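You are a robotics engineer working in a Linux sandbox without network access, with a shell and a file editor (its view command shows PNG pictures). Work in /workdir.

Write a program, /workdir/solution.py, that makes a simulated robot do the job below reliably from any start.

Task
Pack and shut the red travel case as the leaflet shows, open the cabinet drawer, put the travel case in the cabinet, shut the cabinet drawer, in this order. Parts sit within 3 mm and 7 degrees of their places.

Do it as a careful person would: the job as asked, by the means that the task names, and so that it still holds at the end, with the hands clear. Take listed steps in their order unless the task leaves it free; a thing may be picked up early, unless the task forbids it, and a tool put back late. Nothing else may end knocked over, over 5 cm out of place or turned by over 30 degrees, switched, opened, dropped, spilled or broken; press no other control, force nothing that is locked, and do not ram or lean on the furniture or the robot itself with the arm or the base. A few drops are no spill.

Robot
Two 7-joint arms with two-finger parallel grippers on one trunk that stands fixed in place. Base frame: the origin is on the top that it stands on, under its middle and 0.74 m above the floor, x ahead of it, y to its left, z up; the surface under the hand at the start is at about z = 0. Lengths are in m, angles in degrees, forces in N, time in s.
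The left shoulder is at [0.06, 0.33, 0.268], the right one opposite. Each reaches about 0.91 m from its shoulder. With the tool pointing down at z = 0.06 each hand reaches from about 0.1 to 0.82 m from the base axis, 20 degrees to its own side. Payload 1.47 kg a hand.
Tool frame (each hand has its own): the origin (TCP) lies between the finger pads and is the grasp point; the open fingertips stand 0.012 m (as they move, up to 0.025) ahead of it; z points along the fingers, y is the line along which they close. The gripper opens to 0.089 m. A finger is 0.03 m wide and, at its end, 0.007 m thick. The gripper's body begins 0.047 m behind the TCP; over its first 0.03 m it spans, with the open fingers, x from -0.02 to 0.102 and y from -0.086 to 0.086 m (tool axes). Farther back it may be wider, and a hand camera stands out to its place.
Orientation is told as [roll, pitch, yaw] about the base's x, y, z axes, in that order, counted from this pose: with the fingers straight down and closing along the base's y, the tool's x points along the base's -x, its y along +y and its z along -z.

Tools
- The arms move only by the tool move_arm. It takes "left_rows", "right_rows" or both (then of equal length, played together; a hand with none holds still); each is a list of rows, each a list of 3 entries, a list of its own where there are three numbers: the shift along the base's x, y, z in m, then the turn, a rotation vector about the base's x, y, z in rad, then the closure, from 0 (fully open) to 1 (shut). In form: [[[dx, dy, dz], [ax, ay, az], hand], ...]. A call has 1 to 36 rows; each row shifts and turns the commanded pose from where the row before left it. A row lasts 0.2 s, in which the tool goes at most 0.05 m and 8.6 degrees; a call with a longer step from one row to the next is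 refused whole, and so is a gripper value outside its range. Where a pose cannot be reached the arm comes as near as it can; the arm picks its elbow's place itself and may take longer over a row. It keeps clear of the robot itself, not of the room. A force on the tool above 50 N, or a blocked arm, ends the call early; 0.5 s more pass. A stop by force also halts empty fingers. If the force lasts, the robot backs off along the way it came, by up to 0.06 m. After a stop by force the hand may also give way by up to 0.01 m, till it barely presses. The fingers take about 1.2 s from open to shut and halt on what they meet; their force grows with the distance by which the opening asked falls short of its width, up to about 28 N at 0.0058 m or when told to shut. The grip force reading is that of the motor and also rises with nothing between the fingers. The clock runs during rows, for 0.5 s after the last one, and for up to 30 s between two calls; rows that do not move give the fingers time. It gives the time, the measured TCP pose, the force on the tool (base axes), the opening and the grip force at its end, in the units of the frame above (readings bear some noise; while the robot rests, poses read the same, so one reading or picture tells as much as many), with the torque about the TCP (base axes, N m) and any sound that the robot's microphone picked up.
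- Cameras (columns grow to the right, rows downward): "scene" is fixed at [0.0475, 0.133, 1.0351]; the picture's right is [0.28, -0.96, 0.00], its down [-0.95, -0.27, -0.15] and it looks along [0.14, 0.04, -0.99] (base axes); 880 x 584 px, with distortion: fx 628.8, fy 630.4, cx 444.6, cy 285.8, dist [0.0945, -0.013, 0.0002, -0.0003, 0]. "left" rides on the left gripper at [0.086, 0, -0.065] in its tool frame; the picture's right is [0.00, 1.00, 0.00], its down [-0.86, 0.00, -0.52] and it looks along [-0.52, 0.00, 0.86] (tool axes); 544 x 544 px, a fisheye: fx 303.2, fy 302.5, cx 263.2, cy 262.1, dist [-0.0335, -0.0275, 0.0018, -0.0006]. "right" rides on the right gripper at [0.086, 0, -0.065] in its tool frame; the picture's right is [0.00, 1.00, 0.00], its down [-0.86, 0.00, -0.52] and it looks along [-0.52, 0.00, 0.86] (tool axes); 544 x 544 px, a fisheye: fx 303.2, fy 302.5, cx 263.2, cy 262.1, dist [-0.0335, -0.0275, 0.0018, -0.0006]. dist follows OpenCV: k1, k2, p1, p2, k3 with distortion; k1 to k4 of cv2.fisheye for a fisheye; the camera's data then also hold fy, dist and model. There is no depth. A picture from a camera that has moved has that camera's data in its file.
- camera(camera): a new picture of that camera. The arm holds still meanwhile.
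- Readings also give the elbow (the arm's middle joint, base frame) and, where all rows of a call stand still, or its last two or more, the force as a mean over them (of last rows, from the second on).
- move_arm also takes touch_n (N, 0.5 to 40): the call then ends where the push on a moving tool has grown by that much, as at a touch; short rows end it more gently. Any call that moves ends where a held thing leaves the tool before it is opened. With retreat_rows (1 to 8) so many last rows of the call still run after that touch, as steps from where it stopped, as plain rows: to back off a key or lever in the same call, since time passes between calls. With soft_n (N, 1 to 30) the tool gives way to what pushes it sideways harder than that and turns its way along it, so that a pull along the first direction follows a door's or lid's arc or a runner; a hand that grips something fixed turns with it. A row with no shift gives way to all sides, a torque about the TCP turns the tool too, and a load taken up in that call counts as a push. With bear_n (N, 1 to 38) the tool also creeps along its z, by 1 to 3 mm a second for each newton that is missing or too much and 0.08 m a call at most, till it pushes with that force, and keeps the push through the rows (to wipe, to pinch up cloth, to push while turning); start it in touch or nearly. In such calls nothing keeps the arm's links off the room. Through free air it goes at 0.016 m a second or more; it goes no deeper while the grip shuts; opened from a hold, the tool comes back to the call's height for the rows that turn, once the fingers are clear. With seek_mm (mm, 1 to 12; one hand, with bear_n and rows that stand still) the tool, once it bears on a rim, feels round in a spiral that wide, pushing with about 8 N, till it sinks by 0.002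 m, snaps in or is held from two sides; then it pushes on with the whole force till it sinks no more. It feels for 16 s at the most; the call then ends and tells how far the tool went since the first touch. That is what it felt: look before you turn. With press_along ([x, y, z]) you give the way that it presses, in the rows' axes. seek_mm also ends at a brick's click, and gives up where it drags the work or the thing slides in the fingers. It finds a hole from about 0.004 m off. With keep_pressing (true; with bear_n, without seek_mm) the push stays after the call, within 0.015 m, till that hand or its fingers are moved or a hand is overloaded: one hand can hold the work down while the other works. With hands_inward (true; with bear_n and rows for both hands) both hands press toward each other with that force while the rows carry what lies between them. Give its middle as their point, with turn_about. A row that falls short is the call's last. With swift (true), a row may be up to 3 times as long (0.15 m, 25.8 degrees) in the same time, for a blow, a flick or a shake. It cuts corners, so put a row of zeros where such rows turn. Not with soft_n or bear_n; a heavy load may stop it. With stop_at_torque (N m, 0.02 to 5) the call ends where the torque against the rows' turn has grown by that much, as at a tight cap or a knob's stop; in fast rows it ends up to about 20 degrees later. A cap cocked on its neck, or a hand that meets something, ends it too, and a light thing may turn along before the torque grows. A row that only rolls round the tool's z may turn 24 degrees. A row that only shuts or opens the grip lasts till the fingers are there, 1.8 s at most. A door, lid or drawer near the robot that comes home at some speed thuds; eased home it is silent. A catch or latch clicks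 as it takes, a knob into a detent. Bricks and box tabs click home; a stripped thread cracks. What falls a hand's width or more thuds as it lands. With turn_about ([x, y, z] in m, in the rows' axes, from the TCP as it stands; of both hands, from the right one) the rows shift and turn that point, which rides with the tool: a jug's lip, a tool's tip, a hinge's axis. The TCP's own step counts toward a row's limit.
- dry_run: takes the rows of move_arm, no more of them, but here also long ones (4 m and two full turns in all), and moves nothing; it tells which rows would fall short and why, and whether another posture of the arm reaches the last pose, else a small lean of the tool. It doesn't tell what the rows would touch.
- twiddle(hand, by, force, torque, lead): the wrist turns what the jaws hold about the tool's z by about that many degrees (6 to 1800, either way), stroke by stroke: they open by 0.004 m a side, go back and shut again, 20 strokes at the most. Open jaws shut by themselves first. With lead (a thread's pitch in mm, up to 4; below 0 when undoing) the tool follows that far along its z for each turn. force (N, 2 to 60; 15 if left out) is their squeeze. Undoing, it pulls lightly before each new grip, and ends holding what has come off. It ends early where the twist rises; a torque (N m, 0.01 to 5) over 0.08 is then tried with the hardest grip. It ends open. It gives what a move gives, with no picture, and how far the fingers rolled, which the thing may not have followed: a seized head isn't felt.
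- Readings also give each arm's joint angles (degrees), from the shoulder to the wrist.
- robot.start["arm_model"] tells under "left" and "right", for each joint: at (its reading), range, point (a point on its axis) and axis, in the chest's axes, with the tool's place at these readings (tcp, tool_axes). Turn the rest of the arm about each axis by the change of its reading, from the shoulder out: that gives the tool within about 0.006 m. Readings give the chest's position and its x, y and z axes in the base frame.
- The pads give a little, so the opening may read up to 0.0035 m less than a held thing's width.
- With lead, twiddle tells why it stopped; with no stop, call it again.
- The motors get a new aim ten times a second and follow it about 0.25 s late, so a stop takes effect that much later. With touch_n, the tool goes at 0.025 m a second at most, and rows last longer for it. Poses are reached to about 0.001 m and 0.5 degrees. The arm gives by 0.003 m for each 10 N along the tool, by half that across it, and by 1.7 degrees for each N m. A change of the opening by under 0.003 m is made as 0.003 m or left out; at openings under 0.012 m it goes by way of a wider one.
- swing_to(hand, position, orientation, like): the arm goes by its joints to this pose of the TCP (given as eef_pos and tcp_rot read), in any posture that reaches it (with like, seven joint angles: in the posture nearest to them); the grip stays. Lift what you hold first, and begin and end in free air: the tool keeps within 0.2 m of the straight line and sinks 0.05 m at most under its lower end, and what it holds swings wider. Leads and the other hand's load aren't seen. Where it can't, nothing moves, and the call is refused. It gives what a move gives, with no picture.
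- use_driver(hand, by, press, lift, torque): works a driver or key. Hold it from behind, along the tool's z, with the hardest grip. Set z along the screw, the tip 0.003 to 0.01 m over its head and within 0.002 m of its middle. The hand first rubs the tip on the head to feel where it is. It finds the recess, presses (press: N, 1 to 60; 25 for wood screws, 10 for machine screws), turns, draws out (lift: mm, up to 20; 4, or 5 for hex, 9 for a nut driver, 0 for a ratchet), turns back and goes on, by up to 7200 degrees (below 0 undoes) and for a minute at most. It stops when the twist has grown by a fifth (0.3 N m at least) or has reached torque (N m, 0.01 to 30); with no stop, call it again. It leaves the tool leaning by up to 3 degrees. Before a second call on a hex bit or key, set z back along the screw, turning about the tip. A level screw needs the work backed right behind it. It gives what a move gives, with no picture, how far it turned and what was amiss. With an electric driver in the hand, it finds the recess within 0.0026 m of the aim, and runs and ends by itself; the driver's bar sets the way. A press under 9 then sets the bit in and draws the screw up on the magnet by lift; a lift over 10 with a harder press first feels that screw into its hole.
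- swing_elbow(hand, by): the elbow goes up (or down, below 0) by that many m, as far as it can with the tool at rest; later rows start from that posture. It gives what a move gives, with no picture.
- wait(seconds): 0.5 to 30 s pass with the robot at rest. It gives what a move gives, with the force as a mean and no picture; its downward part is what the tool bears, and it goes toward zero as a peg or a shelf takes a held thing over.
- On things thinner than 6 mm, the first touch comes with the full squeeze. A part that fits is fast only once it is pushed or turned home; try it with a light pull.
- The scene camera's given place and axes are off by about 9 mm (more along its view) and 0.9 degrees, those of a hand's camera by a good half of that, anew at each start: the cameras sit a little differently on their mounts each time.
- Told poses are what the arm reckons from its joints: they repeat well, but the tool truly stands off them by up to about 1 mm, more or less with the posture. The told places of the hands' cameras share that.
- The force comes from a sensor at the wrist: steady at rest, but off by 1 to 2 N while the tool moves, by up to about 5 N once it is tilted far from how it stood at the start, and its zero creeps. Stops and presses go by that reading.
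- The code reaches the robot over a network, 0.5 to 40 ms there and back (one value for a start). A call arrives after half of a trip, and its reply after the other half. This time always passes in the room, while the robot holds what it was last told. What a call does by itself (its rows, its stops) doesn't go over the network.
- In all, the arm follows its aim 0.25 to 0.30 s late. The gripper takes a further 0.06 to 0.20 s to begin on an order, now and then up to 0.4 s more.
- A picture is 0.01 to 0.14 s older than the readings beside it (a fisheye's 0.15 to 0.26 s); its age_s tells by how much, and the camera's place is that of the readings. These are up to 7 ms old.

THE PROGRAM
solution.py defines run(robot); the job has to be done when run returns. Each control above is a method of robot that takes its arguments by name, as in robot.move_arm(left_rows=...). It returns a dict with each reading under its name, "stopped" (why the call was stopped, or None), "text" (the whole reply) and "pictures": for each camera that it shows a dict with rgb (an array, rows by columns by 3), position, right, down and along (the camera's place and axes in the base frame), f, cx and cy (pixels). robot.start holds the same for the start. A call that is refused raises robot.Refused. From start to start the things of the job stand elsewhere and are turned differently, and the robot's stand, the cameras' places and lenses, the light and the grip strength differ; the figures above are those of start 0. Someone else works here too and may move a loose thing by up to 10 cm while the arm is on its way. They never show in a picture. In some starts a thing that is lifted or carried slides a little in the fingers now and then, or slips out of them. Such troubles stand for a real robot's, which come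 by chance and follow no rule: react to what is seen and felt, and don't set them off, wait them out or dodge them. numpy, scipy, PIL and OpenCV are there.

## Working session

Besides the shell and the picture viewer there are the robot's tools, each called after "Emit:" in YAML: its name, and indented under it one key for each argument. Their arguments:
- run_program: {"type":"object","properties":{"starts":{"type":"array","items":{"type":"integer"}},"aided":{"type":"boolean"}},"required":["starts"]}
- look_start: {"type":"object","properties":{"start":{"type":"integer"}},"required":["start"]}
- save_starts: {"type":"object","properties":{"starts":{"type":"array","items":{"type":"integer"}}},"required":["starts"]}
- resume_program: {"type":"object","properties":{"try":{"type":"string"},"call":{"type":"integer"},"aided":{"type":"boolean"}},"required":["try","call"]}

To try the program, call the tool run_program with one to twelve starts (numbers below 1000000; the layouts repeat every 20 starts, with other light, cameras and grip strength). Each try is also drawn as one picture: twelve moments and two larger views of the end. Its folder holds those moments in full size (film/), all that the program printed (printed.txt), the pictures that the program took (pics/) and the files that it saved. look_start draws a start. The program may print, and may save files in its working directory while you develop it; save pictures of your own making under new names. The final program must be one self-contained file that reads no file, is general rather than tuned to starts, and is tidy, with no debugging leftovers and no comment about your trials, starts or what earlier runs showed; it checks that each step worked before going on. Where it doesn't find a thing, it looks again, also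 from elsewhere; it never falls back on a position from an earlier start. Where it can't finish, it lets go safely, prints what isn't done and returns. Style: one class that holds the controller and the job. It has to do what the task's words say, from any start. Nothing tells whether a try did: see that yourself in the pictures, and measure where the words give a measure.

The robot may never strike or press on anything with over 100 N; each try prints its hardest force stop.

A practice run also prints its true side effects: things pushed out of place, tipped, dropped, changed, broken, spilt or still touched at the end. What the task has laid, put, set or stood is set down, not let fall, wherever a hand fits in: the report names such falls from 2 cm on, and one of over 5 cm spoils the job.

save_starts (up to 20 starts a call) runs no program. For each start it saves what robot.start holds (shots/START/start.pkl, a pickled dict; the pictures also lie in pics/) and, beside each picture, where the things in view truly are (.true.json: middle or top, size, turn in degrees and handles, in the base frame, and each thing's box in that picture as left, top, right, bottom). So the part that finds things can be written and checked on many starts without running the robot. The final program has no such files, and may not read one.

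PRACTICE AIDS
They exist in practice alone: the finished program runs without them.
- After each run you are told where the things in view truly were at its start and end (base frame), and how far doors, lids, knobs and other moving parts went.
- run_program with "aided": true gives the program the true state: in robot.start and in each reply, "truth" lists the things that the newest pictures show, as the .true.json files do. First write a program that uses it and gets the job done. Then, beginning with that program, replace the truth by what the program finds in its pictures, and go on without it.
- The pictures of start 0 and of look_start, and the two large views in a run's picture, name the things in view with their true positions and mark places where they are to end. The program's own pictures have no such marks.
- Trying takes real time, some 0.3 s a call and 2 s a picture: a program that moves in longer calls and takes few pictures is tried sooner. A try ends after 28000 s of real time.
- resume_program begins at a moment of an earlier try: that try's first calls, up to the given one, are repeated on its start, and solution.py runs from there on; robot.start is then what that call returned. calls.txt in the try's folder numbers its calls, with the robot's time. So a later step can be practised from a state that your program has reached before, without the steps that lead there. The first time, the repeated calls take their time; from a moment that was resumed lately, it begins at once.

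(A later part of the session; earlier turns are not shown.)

```bash
cd /workdir && sed -n 1,470p dev/e_job.py
```

```text
class Job:
    """The controller of the two arms and the steps of the job."""

    def __init__(self, robot):
        self.robot = robot
        self.readings = robot.start
        self.aim = {hand: self.pose(hand) for hand in SIDE}
        self.opening = {hand: self.gap(hand) for hand in SIDE}
        self.mount = {hand: np.zeros(6) for hand in SIDE}
        self.load = {hand: [] for hand in SIDE}  # points of what a hand holds, in its tool frame
        self.level = 0.  # the table's height as the right arm tells it
        self.things = {}  # the places of all that stands on the table
        self.homes = {}  # where things stood that had to be moved aside
        self.laid = set()  # the tools that lie in their lanes
        self.portraits = {}  # how the tools first looked on the rest
        self.lost = []  # places at which something left a hand

    # ------------------------------------------------------------------------------ controller

    def pose(self, hand):
        return np.r_[1000 * np.array(self.readings[hand + '_eef_pos']), self.readings[hand + '_tcp_rot'][::-1]]

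    def gap(self, hand):
        return 1000 * self.readings[hand + '_finger_gap']

    def rows(self, hand, poses, pace, turn_pace):
        rows, last = [], self.aim[hand]
        closure = float(np.clip(1 - self.opening[hand] / FULL_GAP, 0, 1))
        for pose in poses:
            shift, turn = pose[:3] - last[:3], Rotation.from_matrix(axes(pose) @ axes(last).T).as_rotvec()
            count = int(max(np.linalg.norm(shift) / pace, np.degrees(np.linalg.norm(turn)) / turn_pace)) + 1
            rows += [[(shift / count / 1000).tolist(), (turn / count).tolist(), closure]] * count
            last = pose
        return rows

    def move(self, hand, poses, pace=45., touch=None):
        """Go through poses at so many mm a row. With touch, stop at that force and tell whether it came."""
        poses = np.atleast_2d(poses)
        rows = self.rows(hand, poses, pace, min(pace, 8.3))
        self.aim[hand] = poses[-1]
        for first in range(0, len(rows), 36):
            limits = {'touch_n': touch} if touch else {}
            reply = self.readings = self.robot.move_arm(**{hand + '_rows': rows[first:first + 36]}, **limits)
            if reply['stopped'] or 'short by' in reply['text']:
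                self.aim[hand] = self.pose(hand)
                if touch and 'as much as was asked' in str(reply['stopped']):
                    return True
                if 'left the tool' in str(reply['stopped']):
                    self.lose(hand)
                raise Setback(f"the {hand} arm stopped: {reply['stopped'] or 'out of reach'}")
        return False

    def trim(self, hand, tolerance=.3):
        """Take out what the tool still stands off its aim."""
        goal, pose = self.aim[hand], self.pose(hand)
        if np.linalg.norm(goal[:3] - pose[:3]) > tolerance:
            self.aim[hand] = pose
            self.move(hand, goal)

    def shove(self, hand, pose):
        """Go level to a pose against friction, making up for what the arm gives, and ease off there."""
        for _ in range(3):
            self.move(hand, self.aim[hand] + (pose - self.pose(hand)) * [1, 1, 0, 0, 0, 0], 2)
        self.move(hand, np.r_[self.pose(hand)[:2], self.aim[hand][2:]], 3)

    def fingers(self, hand, gap):
        if gap != self.opening[hand]:
            self.opening[hand] = gap
            self.move(hand, self.aim[hand])
        return self.gap(hand)

    def reaches(self, hand, poses):
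        poses = poses[np.unique(np.linspace(0, len(poses) - 1, 36).round().astype(int))]
        return 'short' not in self.robot.dry_run(**{hand + '_rows': self.rows(hand, poses, np.inf, np.inf)})['text']

    def swing(self, hand, pose, joints):
        """Go to a pose by the joints, with the upper arm untwisted and the last four joints near these."""
        azimuth = bearing(hand, posture(hand, pose)[0] + SHOULDER[hand])
        self.readings = self.robot.swing_to(hand=hand, position=(pose[:3] / 1000).tolist(),
                                            orientation=pose[:2:-1].tolist(), like=[-SIDE[hand] * azimuth, 0, 0, *joints])
        self.aim[hand] = self.pose(hand)

    def swing_up(self, hand, x, y):
        """Rise above all things, and swing to look down from there with the arm in a plain posture."""
        with suppress(Setback):
            self.move(hand, raised(self.aim[hand], max(330 - self.aim[hand][2], 0)))
        pose = np.array([x, y, 330., 180, 15, 0])
        self.swing(hand, pose, [110, 0, 80, -SIDE[hand] * bearing(hand, pose)])

    def untwist(self, hand):
        """Undo the twist that the upper arm gathers as it moves, which would narrow its reach."""
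        joints = self.readings[hand + '_joint angles']
        if abs(joints[2]) > 45 and not len(self.load[hand]):
            with suppress(Setback, self.robot.Refused):
                self.move(hand, raised(self.aim[hand], 60 - np.clip(hand_clearance(self.aim[hand], self.things), 20, 60)))
                self.swing(hand, self.aim[hand], joints[3:])

    def route(self, hand, goal, then=()):
        """A way to a pose over the top of things, or None unless that and the poses to follow are in reach."""
        ways, other = [], self.aim[OTHER[hand]]
        worst = max(22, 18 - room(hand, self.aim[hand], self.things))
        for way, cost in routes(hand, self.aim[hand], goal):
            apart = hands_apart(way, other) - min(hands_apart(self.aim[hand], other) - 8, 25)
            lack = np.maximum(10 - np.minimum(room(hand, way, self.things, self.load[hand]), apart), 0)
            cruise = way[way[:, 2] == way[:, 2].max()]
            if lack.max() < worst and hand_clearance(cruise, self.things, self.load[hand]).min() > 1:
                ways.append((cost + lack.max() + lack.mean(), way))
        ways = [way for _, way in sorted(ways, key=lambda entry: entry[0])[:5]]
        low = [self.kept_low(hand, way) for way in ways[:3]]
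        ways = ([*way, goal] for way in (low + ways if len(self.load[hand]) else ways + low))
        return next((way for way in ways if self.reaches(hand, np.array([*way, *then]))), None)

    def kept_low(self, hand, way):
        """A way that rises only where it has to."""
        low = raised(way, np.minimum(self.aim[hand][2] - way[:, 2], 0))
        count = np.cumprod(room(hand, low, self.things, self.load[hand]) > 4).sum()
        return [*low[:count], *way[count - 1:]] if count else way

    def travel(self, hand, goal, then=(), pace=45.):
        """Go to a pose if there is a route, and tell whether there was."""
        way = self.route(hand, goal, then)
        if way:
            self.move(hand, way, pace)
            self.trim(hand, 1.2)
        return bool(way)

    def approach(self, hand, plans, but=(), cost=0., pace=45.):
        """Of several plans (option, step, pose), go to the start of the best one and give its index."""
        self.untwist(hand)
        plans = np.array(plans, ndmin=3)
        turn = np.array([abs(winding(hand, plan[0]) - winding(hand, self.aim[hand])).max() for plan in plans])
        margins = room(hand, plans, self.obstacles(*but)).min(1)
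        order = np.argsort(cost + turn / 30 - np.minimum(margins, 15))
        for index in order[margins[order] > -12][:6]:
            if self.travel(hand, plans[index, 0], plans[index, 1:], pace):
                return index
        raise Setback(f'the {hand} arm finds no way there')

    def obstacles(self, *but):
        return {name: place for name, place in self.things.items() if name not in but}

    def park(self, hand):
        if np.linalg.norm(self.aim[hand][:3] - PARK[hand][:3]) > 20:
            self.approach(hand, PARK[hand])

    def touch_down(self, hand, pose):
        """Feel for a surface that the tool should meet at this pose; give the height at the touch."""
        if self.move(hand, raised(pose, 4), 5, touch=2) or not self.move(hand, raised(pose, -5), 1, touch=1.5):
            raise Setback('a surface is not where it seems')
        return self.pose(hand)[2]

    def grasp(self, hand, pose, gap, width):
        """Come down on a thing with the fingers at that gap, and close them on its width."""
        self.fingers(hand, gap)
        if self.move(hand, pose, 5, touch=3) and np.linalg.norm(self.aim[hand][:3] - pose[:3]) > min(width / 5, 4):
            raise Setback('the fingers met something on the way down')
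        if not max(width - 4, .8) < self.fingers(hand, 0) < width + 2.5:
            self.release(hand, gap)
            raise Setback('the grip missed')

    def release(self, hand, gap, rise=40):
        self.load[hand] = []
        self.fingers(hand, gap)
        self.move(hand, raised(self.aim[hand], np.array([12, rise])), 12)

    def take_along(self, hand, name):
        """Count a thing to the hand that has grasped it, no longer to the table."""
        points = footprint(name, self.things[name])
        self.load[hand] = (points - self.aim[hand][:3]) @ axes(self.aim[hand])
        return self.things.pop(name)

    def lose(self, hand):
        self.load[hand] = []
        self.lost.append(by(self.aim[hand], [-30, 0, -20])[[0, 1, 3]])

    def let_go(self):
        """Draw the hands back, an empty one first, and set down what is held where it is."""
        for hand in sorted(SIDE, key=lambda hand: len(self.load[hand])):
            self.aim[hand] = self.pose(hand)
            if len(self.load[hand]):
                self.move(hand, raised(self.aim[hand], 27 - self.aim[hand][2]), 4, touch=3)
                self.lose(hand)
            if self.aim[hand][2] < 200:
                self.fingers(hand, self.opening[hand] or self.gap(hand) + 8)
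                self.move(hand, withdrawal(self.aim[hand], 45), 12)

    # --------------------------------------------------------------------------------- looking

    def picture(self, hand):
        self.readings = self.robot.wait(seconds=.6)
        picture = self.robot.camera(camera=hand)['pictures'][hand]
        return make_view(picture, self.pose(hand), self.gap(hand), self.mount[hand])

    def look(self, hand, point, span):
        """A view from straight above a point, with little turning of the hand."""
        turn, pitch = grid(range(-180, 180, 20), (18, 6, 30))
        poses = by(at([*point[:2], self.aim[hand][3]], 0, 0, point[2] + span, turn, pitch), CAMERA)
        self.approach(hand, poses[:, None], cost=abs(pitch - 18) / 4)
        return self.picture(hand)

    def locate(self, hand, name, span=160, base=0.):
        """Look closely at a thing, following it if it has been moved. Gives the last view."""
        for far in (0, 1, 0, 1, 0):
            known = self.things[name]
            view = self.look(hand, [*known[:2], base + 10], span + 150 * far)
            place = self.recognise(view, name, known, 60 + 100 * far, base)
            if place is not None:
                self.things[name] = place
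                if not far and np.linalg.norm(place[:2] - known[:2]) < 30:
                    return view
        self.survey([name])
        raise Setback(f'the {name} was not where it had been')

    def recognise(self, view, name, near, reach, base=0.):
        """The place of a thing if a view shows it within a reach of a place, else None."""
        place, score = match([view], name, near, reach, 60, base)
        if score < .3:
            return None
        if name in EDGES:
            place, _ = fit(view, name, place, not view['mount'].any()) or (None, None)
        return place

    def follow_case(self, view):
        """Update the open case's place from a view, or from a new one. Gives the view that showed it."""
        place = self.recognise(view, 'case', self.things['case'], 25)
        if place is None:
            return self.locate('right', 'case')
        self.things['case'] = place
        return view

    def survey(self, names=('case', 'rest', 'cabinet', 'leaflet')):
        """Find things from high above, from more places as long as one of them is in doubt."""
        fresh = self.readings is self.robot.start
        views = [make_view(self.robot.start['pictures'][hand], self.aim[hand], self.gap(hand), self.mount[hand])
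                 for hand in SIDE if fresh]
        found = {name: (None, .25) for name in names}
        for count, (hand, x, y) in enumerate(LOOKOUTS):
            if count > 1 or not fresh:
                self.park(OTHER[hand])
            self.swing_up(hand, x, y)
            views.append(self.picture(hand))
            for name, some in product(names, (views, views[-1:])):
                sighted = match(some, name, np.array([400., 0, -90]), (600, 350), SPREADS.get(name, 180))
                found[name] = max(found[name], sighted, key=lambda entry: entry[1])
            self.things.update({name: place for name, (place, _) in found.items() if place is not None})
            if count > 0 and min(score for _, score in found.values()) > .42:
                break
        missing = [name for name, (place, _) in found.items() if place is None]
        if missing:
            raise Setback('not to be seen: ' + ', '.join(missing))
        self.things.setdefault('drawer', self.things['cabinet'])

    def calibrate(self, hand):
        """Find how the hand's camera truly sits, from views of the open case from all sides."""
        self.park(OTHER[hand])
        self.mount[hand][:] = 0
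        self.locate(hand, 'case', 190)
        views, traces = [], []
        for twist, span, pitch, aside in ((260, 170, 18, 55), (260, 170, 18, -55), (180, 240, 18, 0),
                                          (100, 170, 18, 55), (100, 170, 18, -55), (150, 150, 0, 0)):
            point = np.r_[self.things['case'][:2], 10]
            turn, lean = grid((0, 20, -20, 45, -45), (0, 12, -12, 25, -25))
            poses = by(sighting(point, span, bearing(hand, point) - twist + turn, pitch + lean), [0, aside, 0])
            self.approach(hand, poses[:, None], cost=abs(turn) / 8 + abs(lean) / 4)
            views.append(self.picture(hand))
            found = fit(views[-1], 'case', match(views[-1:], 'case', self.things['case'], 20, 5)[0], 1)
            if not found:
                raise Setback('the case does not show clearly')
            traces.append(found[1])
        place, mount, misfit = solve(views, traces, self.things['case'], self.mount[hand], 1, .5)
        if misfit > .45:
            raise Setback('the views of the case disagree')
        self.things['case'], self.mount[hand][:] = place, mount

    # ----------------------------------------------------------------------------- making room

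    def plan_table(self):
        """Places for the case and the rest at which the hands have room, moving both little."""
        fixed, case, rest = self.obstacles('case', 'rest'), self.things['case'], self.things['rest']
        cases = np.vstack([case, spots(range(-140, -39, 10))])
        case_worth = np.minimum(packing_room(cases, fixed), 22) - 100 * (abs(wrap(cases[:, 2] + 90)) > 51)
        case_worth += np.clip(np.max([lid_room(hand, cases, fixed) for hand in SIDE], 0), 0, 15) / 3
        case_worth -= 8 * ramp(cases[:, 1], 100, 200)
        case_worth[0] += 4
        rests = np.vstack([rest, rest + grid(range(-100, 241, 20), range(-300, 161, 20), range(-60, 61, 20)).T])
        rests = rests[(picking_room(rests, fixed) > 0) | (np.arange(len(rests)) == 0)]
        slides = sweep(rest, rests)
        dragging = np.max([room('right', rest_grip(slides, end, flip), fixed).min(1)
                           for end, flip in product((1, -1), (0, 180))], 0)
        dragging = np.minimum(dragging, clearance(footprint('rest', slides[:, 1:]), fixed).min((1, 2)) + 5)
        dragging[0] = np.inf
        rest_worth = np.minimum(np.minimum(picking_room(rests, fixed), dragging), 22)
        rest_worth -= np.linalg.norm((rests - rest) * [1, 1, 3], axis=1) / 50
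        rest_worth[0] += 8
        cases, case_worth = cases[case_worth > 0], case_worth[case_worth > 0]
        keep = np.argsort(-rest_worth)[:300]
        rests, rest_worth = rests[keep], rest_worth[keep]
        if not len(cases):
            raise Setback('there is no room to work at the case')
        apart = np.array([distance(footprint('case', cases), 'rest', place).min(-1) for place in rests])
        worth = rest_worth[:, None] + case_worth + np.minimum(apart - 30, 0)
        r, c = np.unravel_index(worth.argmax(), worth.shape)
        return cases[c], rests[r]

    def arrange(self):
        """Bring the case and the rest to where the two hands can work on them."""
        self.park('left')
        self.locate('right', 'rest', 230)
        case, rest = self.plan_table()
        if np.linalg.norm(rest - self.things['rest']) > 1:
            swept = footprint('rest', sweep(self.things['rest'], rest)).reshape(-1, 3)
            if distance(swept, 'case', self.things['case']).min() < 15:
                asides = np.vstack([case, spots(case[2:])])
                free = np.min([distance(swept, 'case', asides[:, None]).min(-1) - 10,
                               room('right', hinge_grip(asides, 5, 0), self.obstacles('case')),
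                               clearance(footprint('case', asides), self.obstacles('case')).min(-1)], 0)
                self.move_case(asides[np.argmax(np.minimum(free, 15) - np.linalg.norm(asides - case, axis=1) / 50)])
            self.drag_rest(rest)
        self.move_case(case)

    def move_case(self, goal):
        """Carry the open case by its hinge, beside the tools if it holds any."""
        for _ in range(3):
            self.locate('right', 'case')
            off = self.things['case'] - goal
            if np.linalg.norm(off[:2]) < 8 and abs(wrap(off[2])) < 5:
                return
            x, flip = grid((38,) if self.laid else (5, 38, -48), (0, 180))
            here, there = hinge_grip(self.things['case'], x, flip), hinge_grip(goal, x, flip)
            plans = np.stack([raised(here, 25), here], 1)
            ending = np.minimum(room('right', there, self.obstacles('case')), 15)
            index = self.approach('right', plans, ['case'], abs(x) / 10 - ending)
            self.grasp('right', here[index], 26, 7)
            self.carry('right', 'case', goal, there[index], 15)
            self.release('right', 22)
        raise Setback('the case does not stay where it is put')

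    def carry(self, hand, name, goal, pose, height):
        """Lift the grasped case, take it to a place and lower it till it stands."""
        width = self.gap(hand)
        self.take_along(hand, name)
        try:
            self.move(hand, raised(self.aim[hand], 12), 5)
            self.approach(hand, raised(pose, height), [name, 'drawer', 'cabinet'], pace=25)
            if abs(self.gap(hand) - width) > 3:
                raise Setback('the case has slipped')
            self.move(hand, raised(pose, -2), 3, touch=3)
        finally:
            self.things[name] = goal + np.r_[self.aim[hand][:2] - pose[:2], self.aim[hand][3] - pose[3]]

    def drag_rest(self, goal):
        """Slide the rest over the table by the end of its rails."""
        for _ in range(3):
            self.locate('right', 'rest', 230)
            start = self.things['rest']
            goal = np.r_[goal[:2], start[2] + wrap(2 * (goal[2] - start[2])) / 2]
            if np.linalg.norm(start - goal) < 8:
                return
            plans = [rest_grip(sweep(start, goal), end, flip) for end, flip in product((1, -1), (0, 180))]
            plan = plans[self.approach('right', [[raised(plan[0], 30), *plan] for plan in plans], ['rest'])]
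            self.grasp('right', plan[0], 62, 41)
            self.homes.setdefault('rest', start)
            self.things['rest'] = goal
            self.move('right', plan, 5, touch=12)
            self.release('right', 55)
        raise Setback('the rest does not stay where it is put')

    # --------------------------------------------------------------------------------- packing

    def feel_level(self):
        """Touch the floor of the case, to know heights as the right arm tells them."""
        self.fingers('right', 0)
        pose = at(self.things['case'], 35, -29, BASE_FLOOR + fingertip(0))
        self.approach('right', [raised(pose, 20), pose], ['case'])
        self.level = self.touch_down('right', pose) - pose[2]
        self.release('right', 30)

    def pack(self, tool):
        """Bring a tool from the rest under its loop."""
        self.park('left')
        if tool.name not in self.laid:
            self.pick(tool)
            try:
                self.lay(tool)
            finally:
                if len(self.load['right']) and tool.name not in self.laid:
                    self.put_on_rest(tool, tool.grip[0])
        self.push_home(tool)
        self.lost.clear()

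    def pick(self, tool):
        """Take a tool from its berth. One that fell is first brought back there and turned as it had
        lain: it is upside down if it looks unlike its portrait, unless its other face did more so."""
        other_face = 0
        for _ in range(8):
            view, place = self.inspect(tool)
            if place is None or abs(wrap(place[2] - self.things['rest'][2])) > 90:
                other_face = unlike = 0
                if not self.retrieve(tool, self.find(tool) if place is None else np.r_[place, RAIL_TOP, 0]):
                    continue
                place = shifted(self.things['rest'], 0, tool.berth)
                self.move('right', at(place, tool.grip[0], 0, 90))
            else:
                unlike = unlikeness(view, tool, place, self.portraits.setdefault(tool.name, portrait(view, tool, place)))
            self.lift(tool, place)
            if self.edgewise(tool):
                self.turn_over(tool, 1)
            elif unlike > max(.1, .8 * other_face):
                self.turn_over(tool, 2)
                other_face = unlike
            else:
                return
            self.put_on_rest(tool, tool.grip[0])
        raise Setback(f'the {tool.name} does not lie as it should')

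    def inspect(self, tool):
        """A view of a tool's berth, and the tool's place if it lies flat there, either way round."""
        for again in (False, True):
            if again:
                self.locate('right', 'rest', 230)
            berth = shifted(self.things['rest'], 0, tool.berth)
            self.approach('right', at(berth, tool.grip[0], 0, 90))
            self.fingers('right', tool.width + 14)
            view = self.picture('right')
            (ahead, score), (behind, rival) = (match([view], tool.name, berth + [0, 0, turn], (10, 8), 10, RAIL_TOP)
                                               for turn in (0, 180))
            if max(score, rival) > .43:
                return view, behind if rival > score and self.lost else ahead
        return view, None

    def lift(self, tool, place):
        """Feel for the rails beside a tool in its berth, and take it by its rear end."""
        (grip_x, grip_z), gap = tool.grip, tool.width + 14
        self.fingers('right', gap)
        pose = at(place, 28, 0, RAIL_TOP + fingertip(gap))
        self.move('right', raised(pose, 12), 15)
        rail = self.touch_down('right', pose)
        self.move('right', [raised(self.aim['right'], 1), at(place, grip_x, 0, rail + max(grip_z, 1)),
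                            at(place, grip_x, 0, rail + grip_z)], 8)
        self.pinch(tool, grip_x, self.pose('right')[2] - rail + fingertip(gap))

    def pinch(self, tool, x, depth):
        """Close on a tool whose underside is that far ahead of the TCP, and raise it."""
        if not .5 < self.fingers('right', 0) < tool.width + 2.5:
            raise Setback(f'the grip missed the {tool.name}')
        self.load['right'] = [[x + side * tool.length / 2, 0, depth] for side in (1, -1)]
        self.move('right', raised(self.aim['right'], 20), 6)

    def edgewise(self, tool):
        return self.gap('right') < (tool.width + tool.height) / 2

    def surroundings(self, tool):
        """The loops and the other tools, as boxes."""
        case, boxes = self.things['case'], []
        for other in TOOLS:
            packed = other.name in self.laid
            place = shifted(case, LOOP_X, other.lane) if packed else shifted(self.things['rest'], -1, other.berth)
            x, y, low = other.length / 2 + 3, other.width / 2 + 2.5, other.floor if packed else RAIL_TOP
            boxes += [(place, -x, x, -y, y, low, low + other.height)] * (other is not tool)
        return boxes + [(case, -28, -15.5, -54, 54, 5, 11)]

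    def find(self, tool):
        """Look for a stray tool: where something left a hand, round its berth and round the case."""
        self.locate('right', 'case')
        self.fingers('right', 0)
        case, rest, known = self.things['case'], self.things['rest'], self.surroundings(tool)

        def seek(centre, span, reach):
            views = [oddities(self.look('right', [*shifted(centre + [0, 0, turn], span / 4)[:2], 0], span), case, rest, known)
```

```bash
cd /workdir && sed -n 471,930p dev/e_job.py
```

```text
                     for turn in (0, 120, 240)]
            return find_stray(views, tool, centre, reach, relief(case, rest) + known, self.obstacles('case', 'rest'))

        finds = []
        for centre in [*self.lost[-1:], shifted(rest, 0, tool.berth), case, shifted(rest, -90), shifted(rest, 110)]:
            with suppress(Setback):
                finds.append(seek(centre, 190, 100))
                if finds[-1][1] > .3:
                    break
        lie, score = max(finds, key=lambda entry: entry[1], default=(None, 0))
        if score < .1:
            raise Setback(f'the {tool.name} is not to be seen')
        return seek(lie[:3], 140, 10)[0]

    def retrieve(self, tool, lie):
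        """Lay a stray tool in its berth, and tell whether it lies there on its edge. One that may
        not come to be level in the hand is laid on the bare table instead, to be taken anew."""
        boxes = relief(self.things['case'], self.things['rest']) + self.surroundings(tool)
        poses, x, gap, above = map(np.array, zip(*stray_grips(tool, lie, boxes)))
        poses, flip = raised(poses, self.level), (poses[:, 3] - lie[2]).round()
        berths = at(self.things['rest'], x, tool.berth, 45, flip)
        cost = (3 * np.clip(above, -1, 6) ** 2 * np.sign(above) + abs(x - 5) / 3 - gap / 2 + abs(poses[:, 4]) / 2
                - np.minimum(room('right', berths, self.obstacles('rest')), 15))
        index = self.approach('right', np.stack([raised(poses, 25), poses], 1), ['case', 'rest'], cost)
        pose, x, flip = poses[index], x[index], flip[index]
        self.fingers('right', gap[index])
        self.trim('right')
        self.move('right', raised(pose, -1.5), 1.5, touch=2)
        self.lost.append(lie[:3])
        self.pinch(tool, -x if flip else x, self.pose('right')[2] - self.level - lie[3])
        if lie[4] or pose[4] or lie[3] not in (0, RAIL_TOP):
            return self.put_on_table(x, flip)
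        edgewise = self.edgewise(tool)
        self.put_on_rest(tool, x, flip)
        return edgewise

    def put_on_table(self, x, flip):
        """Lay the tool that is held at that x on a free spot nearby."""
        places = spots((-60, -90, -120))
        poses = at(places, x, 0, fingertip(0) + self.level, flip)
        free = np.minimum(clearance(footprint('shut case', places), self.things).min(-1), room('right', poses, self.things))
        cost = np.linalg.norm(places[:, :2] - self.aim['right'][:2], axis=1) / 20 - np.minimum(free, 25)
        index = self.approach('right', np.stack([raised(poses, 30), poses], 1), cost=cost, pace=30)
        self.move('right', poses[index], 2, touch=6)
        self.release('right', self.gap('right') + 14)
        self.lost.append(places[index])

    def turn_over(self, tool, quarters):
        """Turn the held tool about its length: the left hand takes it end on and spins it between
        the right hand's open fingers, a quarter turn at a time."""
        ends = np.array(self.load['right'])
        point = max(tool.grip[0] - 6, 21), 0, ends[0, 2] - (tool.width if self.edgewise(tool) else tool.height) / 2
        holds = grid(range(240, 361, 40), range(-160, 41, 40), (120, 170), (-75, -90, -105), [45], [0]).T
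        takes = np.array([spindle(hold, point) for hold in holds])
        margins = np.minimum(room('left', takes, self.things).min(1), room('right', holds, self.things))
        index = self.approach('right', holds[:, None], cost=holds[:, 2] / 5 - np.minimum(margins, 55), pace=30)
        before, take, spun = takes[index]
        self.fingers('left', 24)
        self.approach('left', takes[index])
        self.move('left', take, 10)
        self.trim('left')
        ends[:, 2] = PINCH + tool.height / 2
        for _ in range(quarters):
            self.take_over('left', ends)
            self.move('left', spun)
            self.move('right', by(holds[index], [0, 0, PINCH - point[2]]))
            self.take_over('right', ends)
            self.move('left', take)
        self.move('left', before, 15)
        self.park('left')

    def take_over(self, hand, load):
        if self.fingers(hand, 0) < .5:
            raise Setback(f'the {hand} hand missed the tool')
        self.load = {hand: load, OTHER[hand]: []}
        self.fingers(OTHER[hand], 24)

    def put_on_rest(self, tool, x, flip=0):
        """Lay the tool that is held at that x in its berth."""
        pose = at(self.things['rest'], x, tool.berth, RAIL_TOP + self.level + self.load['right'][0][2], flip)
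        self.approach('right', [raised(pose, 20), pose], ['rest'], pace=30)
        self.move('right', raised(pose, -1), 3, touch=2)
        self.release('right', self.gap('right') + 12)

    def tip_in_hand(self, view, tool):
        """The underside of the held tool's tip, in the tool frame."""
        pose, depth = self.pose('right'), self.load['right'][0][2]
        held = np.r_[pose[:2], pose[3]]
        place, score = match([on_red(view)], tool.name, shifted(held, -tool.grip[0]), (8, 2), 0, pose[2] - depth)
        if score < .25 or self.gap('right') < max(tool.width - 4, .8):
            raise Setback(f'the {tool.name} is not in the hand as it should be')
        x, y = local(held, shifted(place, -tool.length / 2))
        return np.array([-x, y, depth])

    def lay(self, tool):
        """Slide the tip of the held tool into its loop and let it lie on the case's floor."""
        self.approach('right', at(self.things['case'], 68, -28.8, 64), pace=35)
        view = self.picture('right')
        tip = self.tip_in_hand(view, tool)
        if self.follow_case(view) is not view:
            self.approach('right', at(self.things['case'], 68, -28.8, 64), pace=35)
        floor = tool.floor + self.level
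        depth, first, last, skew = tool.feed

        def tip_at(inside, z, pitch=first, yaw=.7 * skew):
            return by(at(self.things['case'], LOOP_MOUTH - inside, tool.lane, z, yaw, pitch), tip)

        self.move('right', tip_at(-3, floor + 4), 10)
        self.trim('right')
        self.move('right', tip_at(-3, floor - 1), 1, touch=1.5)
        self.laid.add(tool.name)
        if self.move('right', [tip_at(min(depth, 14), floor - .5), tip_at(depth, floor - .3, last, skew)], 2, touch=5):
            self.move('right', raised(self.aim['right'], .5))
        self.release('right', max(12, tool.width + 3.5))

    def lie_of(self, view, tool):
        """The place of a tool in or near its lane, in the case's frame."""
        case = self.things['case']
        lining = at(case, *grid(np.linspace(-66, 66, 5), np.sign(tool.lane) * np.array([4, 53.5]), [RIM]))
        loop = at(case, *grid((-27.5, -16), (tool.lane - 9, tool.lane + 9), (tool.floor, tool.floor + tool.height + 2)))
        view = masked(on_red(view), covered(view, lining[:, :3]) * (1 - covered(view, loop[:, :3])))
        place, score = match([view], tool.name, shifted(case, 0, tool.lane), (34, 5), 10, tool.floor)
        if score < .2:
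            self.laid.remove(tool.name)
            raise Setback(f'the {tool.name} is not in its lane')
        return np.r_[local(case, place), wrap(place[2] - case[2])]

    def push_home(self, tool):
        """Push a laid tool through its loop till it is seen to be in its place. The pushes aim
        a little short, since a tool is hard to bring back."""
        goal, before = LOOP_X + tool.heel[0], np.inf
        for count in range(8):
            view = self.follow_case(self.look('right', at(self.things['case'], -5, tool.lane, 10)[:3], 150))
            lie = self.lie_of(view, tool)
            left = lie[0] - LOOP_X
            if left < 1.2 + .2 * count and np.hypot(left, lie[1] - tool.lane) < 2.4 and abs(lie[2]) < 5.5:
                return
            if abs(left) < 6 and (count and left < 0 or abs(before - left) < 2):
                goal -= left - .7
            before = left
            if left < 0 or lie[0] + tool.heel[0] > 58:
                self.drag(tool, lie, 1.5 - left if left < 0 else -15)
            else:
                self.push(tool, lie, goal)
        raise Setback(f'the {tool.name} does not go into its place')

    @contextmanager
    def case_held(self, forward):
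        """Have the left hand bear on the case: on its front rims against a forward push, else
        on the floor behind them, between the lanes."""
        over = holder(self.things['case'], -72 if forward else -49.5, 25)
        away = by(over, [0, 0, 45])
        self.fingers('left', 58 if forward else 34)
        self.approach('left', [away, over], ['case'])
        self.move('left', over, 15)
        if not self.move('left', raised(over, -17), 1.5, touch=3):
            raise Setback('the left hand missed the case')
        self.move('left', raised(self.aim['left'], -3))
        yield
        self.move('left', [over, away], 12)
        self.park('left')

    def push(self, tool, lie, goal):
        """Push a tool's rear end to a goal with the back of a finger, steering it onto the middle
        of its lane. A rear end close to the wall is started with the other finger outside the wall."""
        heel_x, heel_y, _ = shifted(lie, tool.heel[0])
        gap, goal = (0, goal) if heel_x < 50 else (24, 42)
        start = heel_x + min(((53.4 if gap == 0 else 60.4) - heel_x) / 2, 5)
        steer = np.clip(1.45 * (tool.lane - heel_y), -9, 9)
        y = np.sign(tool.lane) * np.clip(abs(tool.lane) - 4, 21 + abs(steer) / 2, 36 - abs(steer) / 2)
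        z = tool.floor + tool.heel[1] + self.level + fingertip(gap)
        xs = np.array([start, start, heel_x, (heel_x + 3 * goal) / 4, goal]) + FINGER + gap / 2
        plans = np.array([at(self.things['case'], xs, y + steer * np.array([-.5, -.5, -.5, .5, .5]),
                             z + np.array([15, 0, 0, 0, 0]), yaw) for yaw in (-90, 90)])
        plan = plans[self.approach('right', plans, ['case'])]
        ahead = unit(plan[2] - plan[1])
        self.fingers('right', gap)
        with self.case_held(True):
            case, _ = fit(self.picture('right'), 'case', self.things['case']) or (self.things['case'], None)
            plan[:, :2] += (shifted(case, heel_x, y) - shifted(self.things['case'], heel_x, y))[:2]
            self.things['case'] = case
            self.move('right', plan[0], 5)
            self.trim('right')
            for _ in range(4):
                if not self.move('right', plan[1], 2, touch=2):
                    break
                plan[2:, 2] = self.aim['right'][2] + .4
                if plan[2, 2] < z + tool.height + .5:
                    break
                plan[1] += 1.2 * ahead
                plan[2:, 2] = z
                self.move('right', [raised(self.aim['right'], 2), raised(plan[1], 11)], 4)
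            self.move('right', plan[2:], 2, touch=8)
            back = self.aim['right'] - 2 * ahead
            self.move('right', [back, raised(back, 25)], 12)

    def drag(self, tool, lie, way):
        """Slide a tool along its lane with an edge of the fingertips pressed on its back."""
        x, y, _ = shifted(lie, min(tool.heel[0] - 5, 55 - lie[0]))
        z = tool.floor + tool.height + self.level
        turn, lean = grid((0, 20, -20, 35, -35), (25, 15))[..., None]
        plans = by(at(self.things['case'], x + np.array([0, 0, way]), y, z + np.array([15, 0, 0]), 180 + turn, -lean),
                   [14, 0, fingertip(0)])
        plan = plans[self.approach('right', plans, ['case'], (abs(turn) / 5 - lean / 2)[:, 0])]
        self.fingers('right', 0)
        with self.case_held(way < 0):
            self.trim('right')
            plan[1:, 2] = self.touch_down('right', plan[1]) - 5
            self.move('right', plan[1], 2)
            self.shove('right', plan[2])
            self.move('right', raised(self.aim['right'], np.array([6, 25])), 8)

    # --------------------------------------------------------------------------------- the lid

    def shut_case(self):
        """Swing the lid over and press it home, till the case is seen and felt to be shut."""
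        hand = 'right'
        for _ in range(4):
            seen = self.sight_case(hand)
            if seen == 'case':
                hand = self.make_room_for_lid()
                self.raise_lid(hand)
            elif seen and self.press_lid(hand):
                return
            self.lower_lid(hand)
        raise Setback('the lid does not shut')

    def sight_case(self, hand):
        """Look at the case and keep it under the name of the state that it is seen in. Gives that
        name, or None if it looks neither open nor shut, as when its lid stands."""
        self.park(OTHER[hand])
        state = 'case' if 'case' in self.things else 'shut case'
        hinge = shifted(self.things[state], 0, HALF * (state == 'shut case'))
        for span, reach in ((220, 60), (340, 170)):
            view = self.look(hand, at(hinge, 0, -15, 10)[:3], span)
            for name, place in (('case', hinge), ('shut case', shifted(hinge, 0, -HALF))):
                place = self.recognise(view, name, place, reach)
                if place is not None:
                    self.things = {**self.obstacles('case', 'shut case'), name: place}
                    return name
        if state == 'case':
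            raise Setback('the case is not to be seen')

    def make_room_for_lid(self):
        """Move the case if no hand has room to swing its lid. Gives the hand that is to do it."""
        others, case = self.obstacles('case'), self.things['case']
        cases = np.vstack([case, spots(range(-180, 180, 15))])
        margins = np.array([lid_room(hand, cases, others) for hand in SIDE])
        free = np.minimum(clearance(footprint('case', cases), others).min(-1) - 10,
                          np.max([room('right', hinge_grip(cases, 38, flip), others) for flip in (0, 180)], 0))
        effort = np.linalg.norm(cases[:, :2] - case[:2], axis=1) + abs(wrap(cases[:, 2] - case[2]))
        worth = np.minimum(np.minimum(margins, free), 22) - effort / 30
        worth[:, 0] = margins[:, 0] + 18
        for side, index in zip(*np.unravel_index(np.argsort(-worth, None)[:8], worth.shape)):
            hand = list(SIDE)[side]
            self.park(OTHER[hand])
            if any(self.route(hand, arc[0], arc) for arc in lid_arcs(cases[index], 6)
                   if room(hand, arc, others).min() > 0):
                if index:
                    self.park('left')
                    self.move_case(cases[index])
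                return hand
        raise Setback('there is no room to swing the lid')

    def raise_lid(self, hand):
        """Pinch the lid's end wall and swing it up till it stands."""
        self.park(OTHER[hand])
        self.locate(hand, 'case')
        case = self.things['case']
        arcs = lid_arcs(case, 6)
        arc = arcs[self.approach(hand, arcs, ['case'])]
        self.grasp(hand, arc[1], 13, 2.5)
        self.things = {**self.obstacles('case'), 'shut case': shifted(case, 0, -HALF)}
        self.move(hand, arc[2:-2], 5, touch=10)
        self.fingers(hand, 13)
        self.move(hand, withdrawal(self.aim[hand], 18), 12)

    def lower_lid(self, hand):
        """With a finger on either side of the standing lid's edge, tip it over and ease it down."""
        hinge = shifted(self.things['shut case'], 0, HALF)
        starts = at(hinge, 35, -3, 62, np.array([0, 180]))
        flip = 180 * self.approach(hand, np.stack([raised(starts, 50), starts], 1), ['shut case'])
        self.fingers(hand, 80)
        if self.move(hand, starts[flip // 180], 6, touch=3):
            raise Setback('the fingers met the lid on the way down')
        self.fingers(hand, 45)
        for ajar in (78, 66, 54, 44, 36, 30, 25, 21):
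            pose, self.opening[hand] = astride(hinge, ajar, flip)
            self.move(hand, pose, 4)
        aside = raised(self.aim[hand], 0)
        aside[:2] = shifted(np.r_[aside[:2], hinge[2]], 0, -5)[:2]
        self.move(hand, [aside, raised(aside, 50)], 4)

    def press_lid(self, hand, base=0.):
        """Press on the lid near its clasp, and tell whether it lies as low as a shut lid does."""
        self.fingers(hand, 0)
        poses = at(self.things['shut case'], 0, -8, base + SHUT_HEIGHT + fingertip(0), np.arange(0, 360, 90))
        pose = poses[self.approach(hand, np.stack([raised(poses, 60), poses], 1), ['shut case', 'drawer'])]
        shut = not self.move(hand, raised(pose, 4), 5, touch=3) and self.move(hand, raised(pose, -5), 1.5, touch=3)
        if shut:
            self.move(hand, raised(self.aim[hand], -3), 1.5)
        self.move(hand, raised(pose, 60), 15)
        return shut

    # ----------------------------------------------------------------------------- the cabinet

    def out(self):
        return -local(self.things['cabinet'], self.things['drawer'])[1]

    def read_drawer(self, hand):
        """Look where the cabinet stands and how far its drawer is out."""
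        self.park(OTHER[hand])
        for span, reach in ((290, 30), (350, 120), (250, 120)):
            view = self.look(hand, at(self.things['cabinet'], 0, -85 - self.out() / 2, 44)[:3], span)
            cabinet = self.recognise(view, 'cabinet', self.things['cabinet'], reach)
            if cabinet is not None:
                for part, y, out, play, least in (('drawer', -88, 78, 62, .45), ('knob', -112, 8, 10, .22)):
                    place, score = match([view], part, shifted(cabinet, 0, y - out), (0, play), 0)
                    if score > least:
                        out = np.clip(y - local(cabinet, place)[1], 0, DRAWER_TRAVEL)
                        self.things.update(cabinet=cabinet, drawer=shifted(cabinet, 0, -out))
                        return
        raise Setback('the drawer is not to be seen')

    def nudge_cabinet(self):
        """If the robot is in the drawer's way, slide the cabinet back a little by the shut drawer's knob."""
        for _ in range(2):
            cabinet = self.things['cabinet']
            moved = np.linalg.norm((cabinet - self.homes.setdefault('cabinet', cabinet))[:2])
            behind = clearance(footprint('cabinet', cabinet), self.obstacles('cabinet', 'drawer'), ()).min()
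            way = min(DRAWER_TRAVEL + 2 - drawer_limit(cabinet), 41 - moved, behind - 5)
            if way > 3:
                self.read_drawer(self.stroke(0, way))

    def clear_drawers_way(self):
        """Have the shut case lie clear of the drawer, where a hand that reaches into it can take it."""
        self.read_drawer('left')
        self.nudge_cabinet()
        cabinet = self.things['cabinet']
        out = min(drawer_limit(cabinet), DRAWER_TRAVEL)
        others = {**self.obstacles('shut case'), 'drawer': shifted(cabinet, 0, -out)}
        places = np.vstack([self.things['shut case'], spots(range(-90, 90, 30))])
        reaching = [np.minimum(body_room(hand, places, 0, others),
                               body_room(hand, berth_in_drawer(cabinet, out), DRAWER_FLOOR, {})) for hand in SIDE]
        free = np.minimum(np.max(reaching, 0), clearance(footprint('shut case', places), others).min(-1) - 15)
        if free[0] < 8:
            now = self.obstacles('shut case')
            carrying = np.array([body_room(hand, places, 0, now) for hand in SIDE])
            carrying = np.minimum(carrying, carrying[:, :1])
            best = np.argmax(np.minimum(np.minimum(free, carrying.max(0)), 20)
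                             - np.linalg.norm(places[:, :2] - places[0, :2], axis=1) / 40)
            hand = list(SIDE)[carrying[:, best].argmax()]
            self.put(hand, places[best], 0, 15)
            self.locate(hand, 'shut case', 200)

    def slide_drawer(self, opening):
        """Pull the drawer out as far as it comes, or push it home; with a new grip where room ends."""
        hand, before = 'left', -np.inf
        for _ in range(5):
            self.read_drawer(hand)
            goal = min(drawer_limit(self.things['cabinet']), DRAWER_TRAVEL) if opening else 0
            blocked = opening and 100 < self.out() < before + 2
            if abs(self.out() - goal) < 2.5 or blocked:
                return
            before, hand = self.out(), self.stroke(goal)
        raise Setback('the drawer does not go all the way')

    def stroke(self, goal, beyond=0.):
        """Slide the drawer toward a goal with one grip, and the cabinet so far beyond. Gives the hand."""
        cabinet, start = self.things['cabinet'], self.out()
        inward = at(cabinet, 0, 1) - at(cabinet)
        for hand, poses, gap, width, out in drawer_strokes(cabinet, start, goal, self.obstacles('drawer'))[:30]:
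            self.park(OTHER[hand])
            self.untwist(hand)
            if self.travel(hand, withdrawal(poses[0], 45)[0], [*poses, *withdrawal(poses[-1] + beyond * inward, 45)]):
                self.grasp(hand, poses[0], gap, width)
                end = self.aim[hand] + (start - out) * inward
                self.things.update(cabinet=shifted(cabinet, 0, beyond), drawer=shifted(cabinet, 0, beyond - out))
                if beyond:
                    self.shove(hand, end + beyond * inward)
                elif not self.move(hand, end - np.clip(start - out, -6, 6) * inward, 5, touch=7):
                    self.move(hand, end + {0: 4, DRAWER_TRAVEL: -2}.get(out, 0) * inward, 1, touch=4)
                self.fingers(hand, gap)
                self.move(hand, withdrawal(self.aim[hand], 45), 15)
                return hand
        raise Setback('no hand reaches the drawer')

    def put(self, hand, goal, base, height):
        """Take the shut case across its width, and set it down at a place from that height."""
        self.park(OTHER[hand])
        self.locate(hand, 'shut case', 200)
        flip, turn, pitch = grid((0, 180), (0, 180), BODY_PITCHES)
        here, there = body_grip(self.things['shut case'], 0, flip, pitch), body_grip(goal, base, flip + turn, pitch)
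        ending = np.minimum(room(hand, there, {} if base else self.obstacles('shut case')), 25)
        swing = np.array([abs(winding(hand, a) - winding(hand, b))[0] for a, b in zip(here, there)])
        index = self.approach(hand, np.stack([raised(here, 35), here], 1), ['shut case'], pitch / 10 + swing / 30 - ending)
        self.grasp(hand, here[index], 75, 56)
        self.carry(hand, 'shut case', goal + [0, 0, turn[index]], there[index], height)
        self.release(hand, 63, height + 20)

    def stow_case(self):
        """Set the shut case down in the open drawer."""
        berth = berth_in_drawer(self.things['cabinet'], self.out())
        margins = {hand: min(body_room(hand, self.things['shut case'], 0, self.obstacles('shut case')),
                             body_room(hand, berth, DRAWER_FLOOR, {})) for hand in SIDE}
        hand = max(margins, key=margins.get)
        self.read_drawer(hand)
        self.put(hand, berth_in_drawer(self.things['cabinet'], self.out()), DRAWER_FLOOR, 66)
        self.locate(hand, 'shut case', 220, DRAWER_FLOOR)
        del self.things['shut case']

    # --------------------------------------------------------------------------------- the job

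    def tidy_up(self):
        """Slide the rest back to where it stood, and take the hands away."""
        self.park('left')
        if 'rest' in self.homes:
            self.drag_rest(self.homes['rest'])
        self.park('right')

    def steps(self):
        return [('find the things', self.survey),
                ("calibrate the right hand's camera", partial(self.calibrate, 'right')),
                ('make room to work', self.arrange),
                ('feel the height of the case', self.feel_level),
                ("calibrate the left hand's camera", partial(self.calibrate, 'left')),
                *[(f'pack the {tool.name}', partial(self.pack, tool)) for tool in TOOLS],
                ('shut the case', self.shut_case),
                ("clear the drawer's way", self.clear_drawers_way),
                ('open the drawer', partial(self.slide_drawer, True)),
                ('put the case in the drawer', self.stow_case),
                ('shut the drawer', partial(self.slide_drawer, False)),
                ('tidy up', self.tidy_up)]

    def run(self):
        steps = self.steps()
        for index, (name, step) in enumerate(steps):
            for attempt in range(6):
                try:
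                    step()
                    break
                except (Setback, self.robot.Refused) as setback:
                    print(f'{name}: {setback}')
                    with suppress(Setback, self.robot.Refused):
                        self.let_go()
                        for hand in SIDE if attempt % 2 else ():
                            self.swing_up(hand, 370, 330 * SIDE[hand])
            else:
                print('Not done: ' + ', '.join(name for name, _ in steps[index:]))
                return
        print('Done.')


def run(robot):
    Job(robot).run()
```

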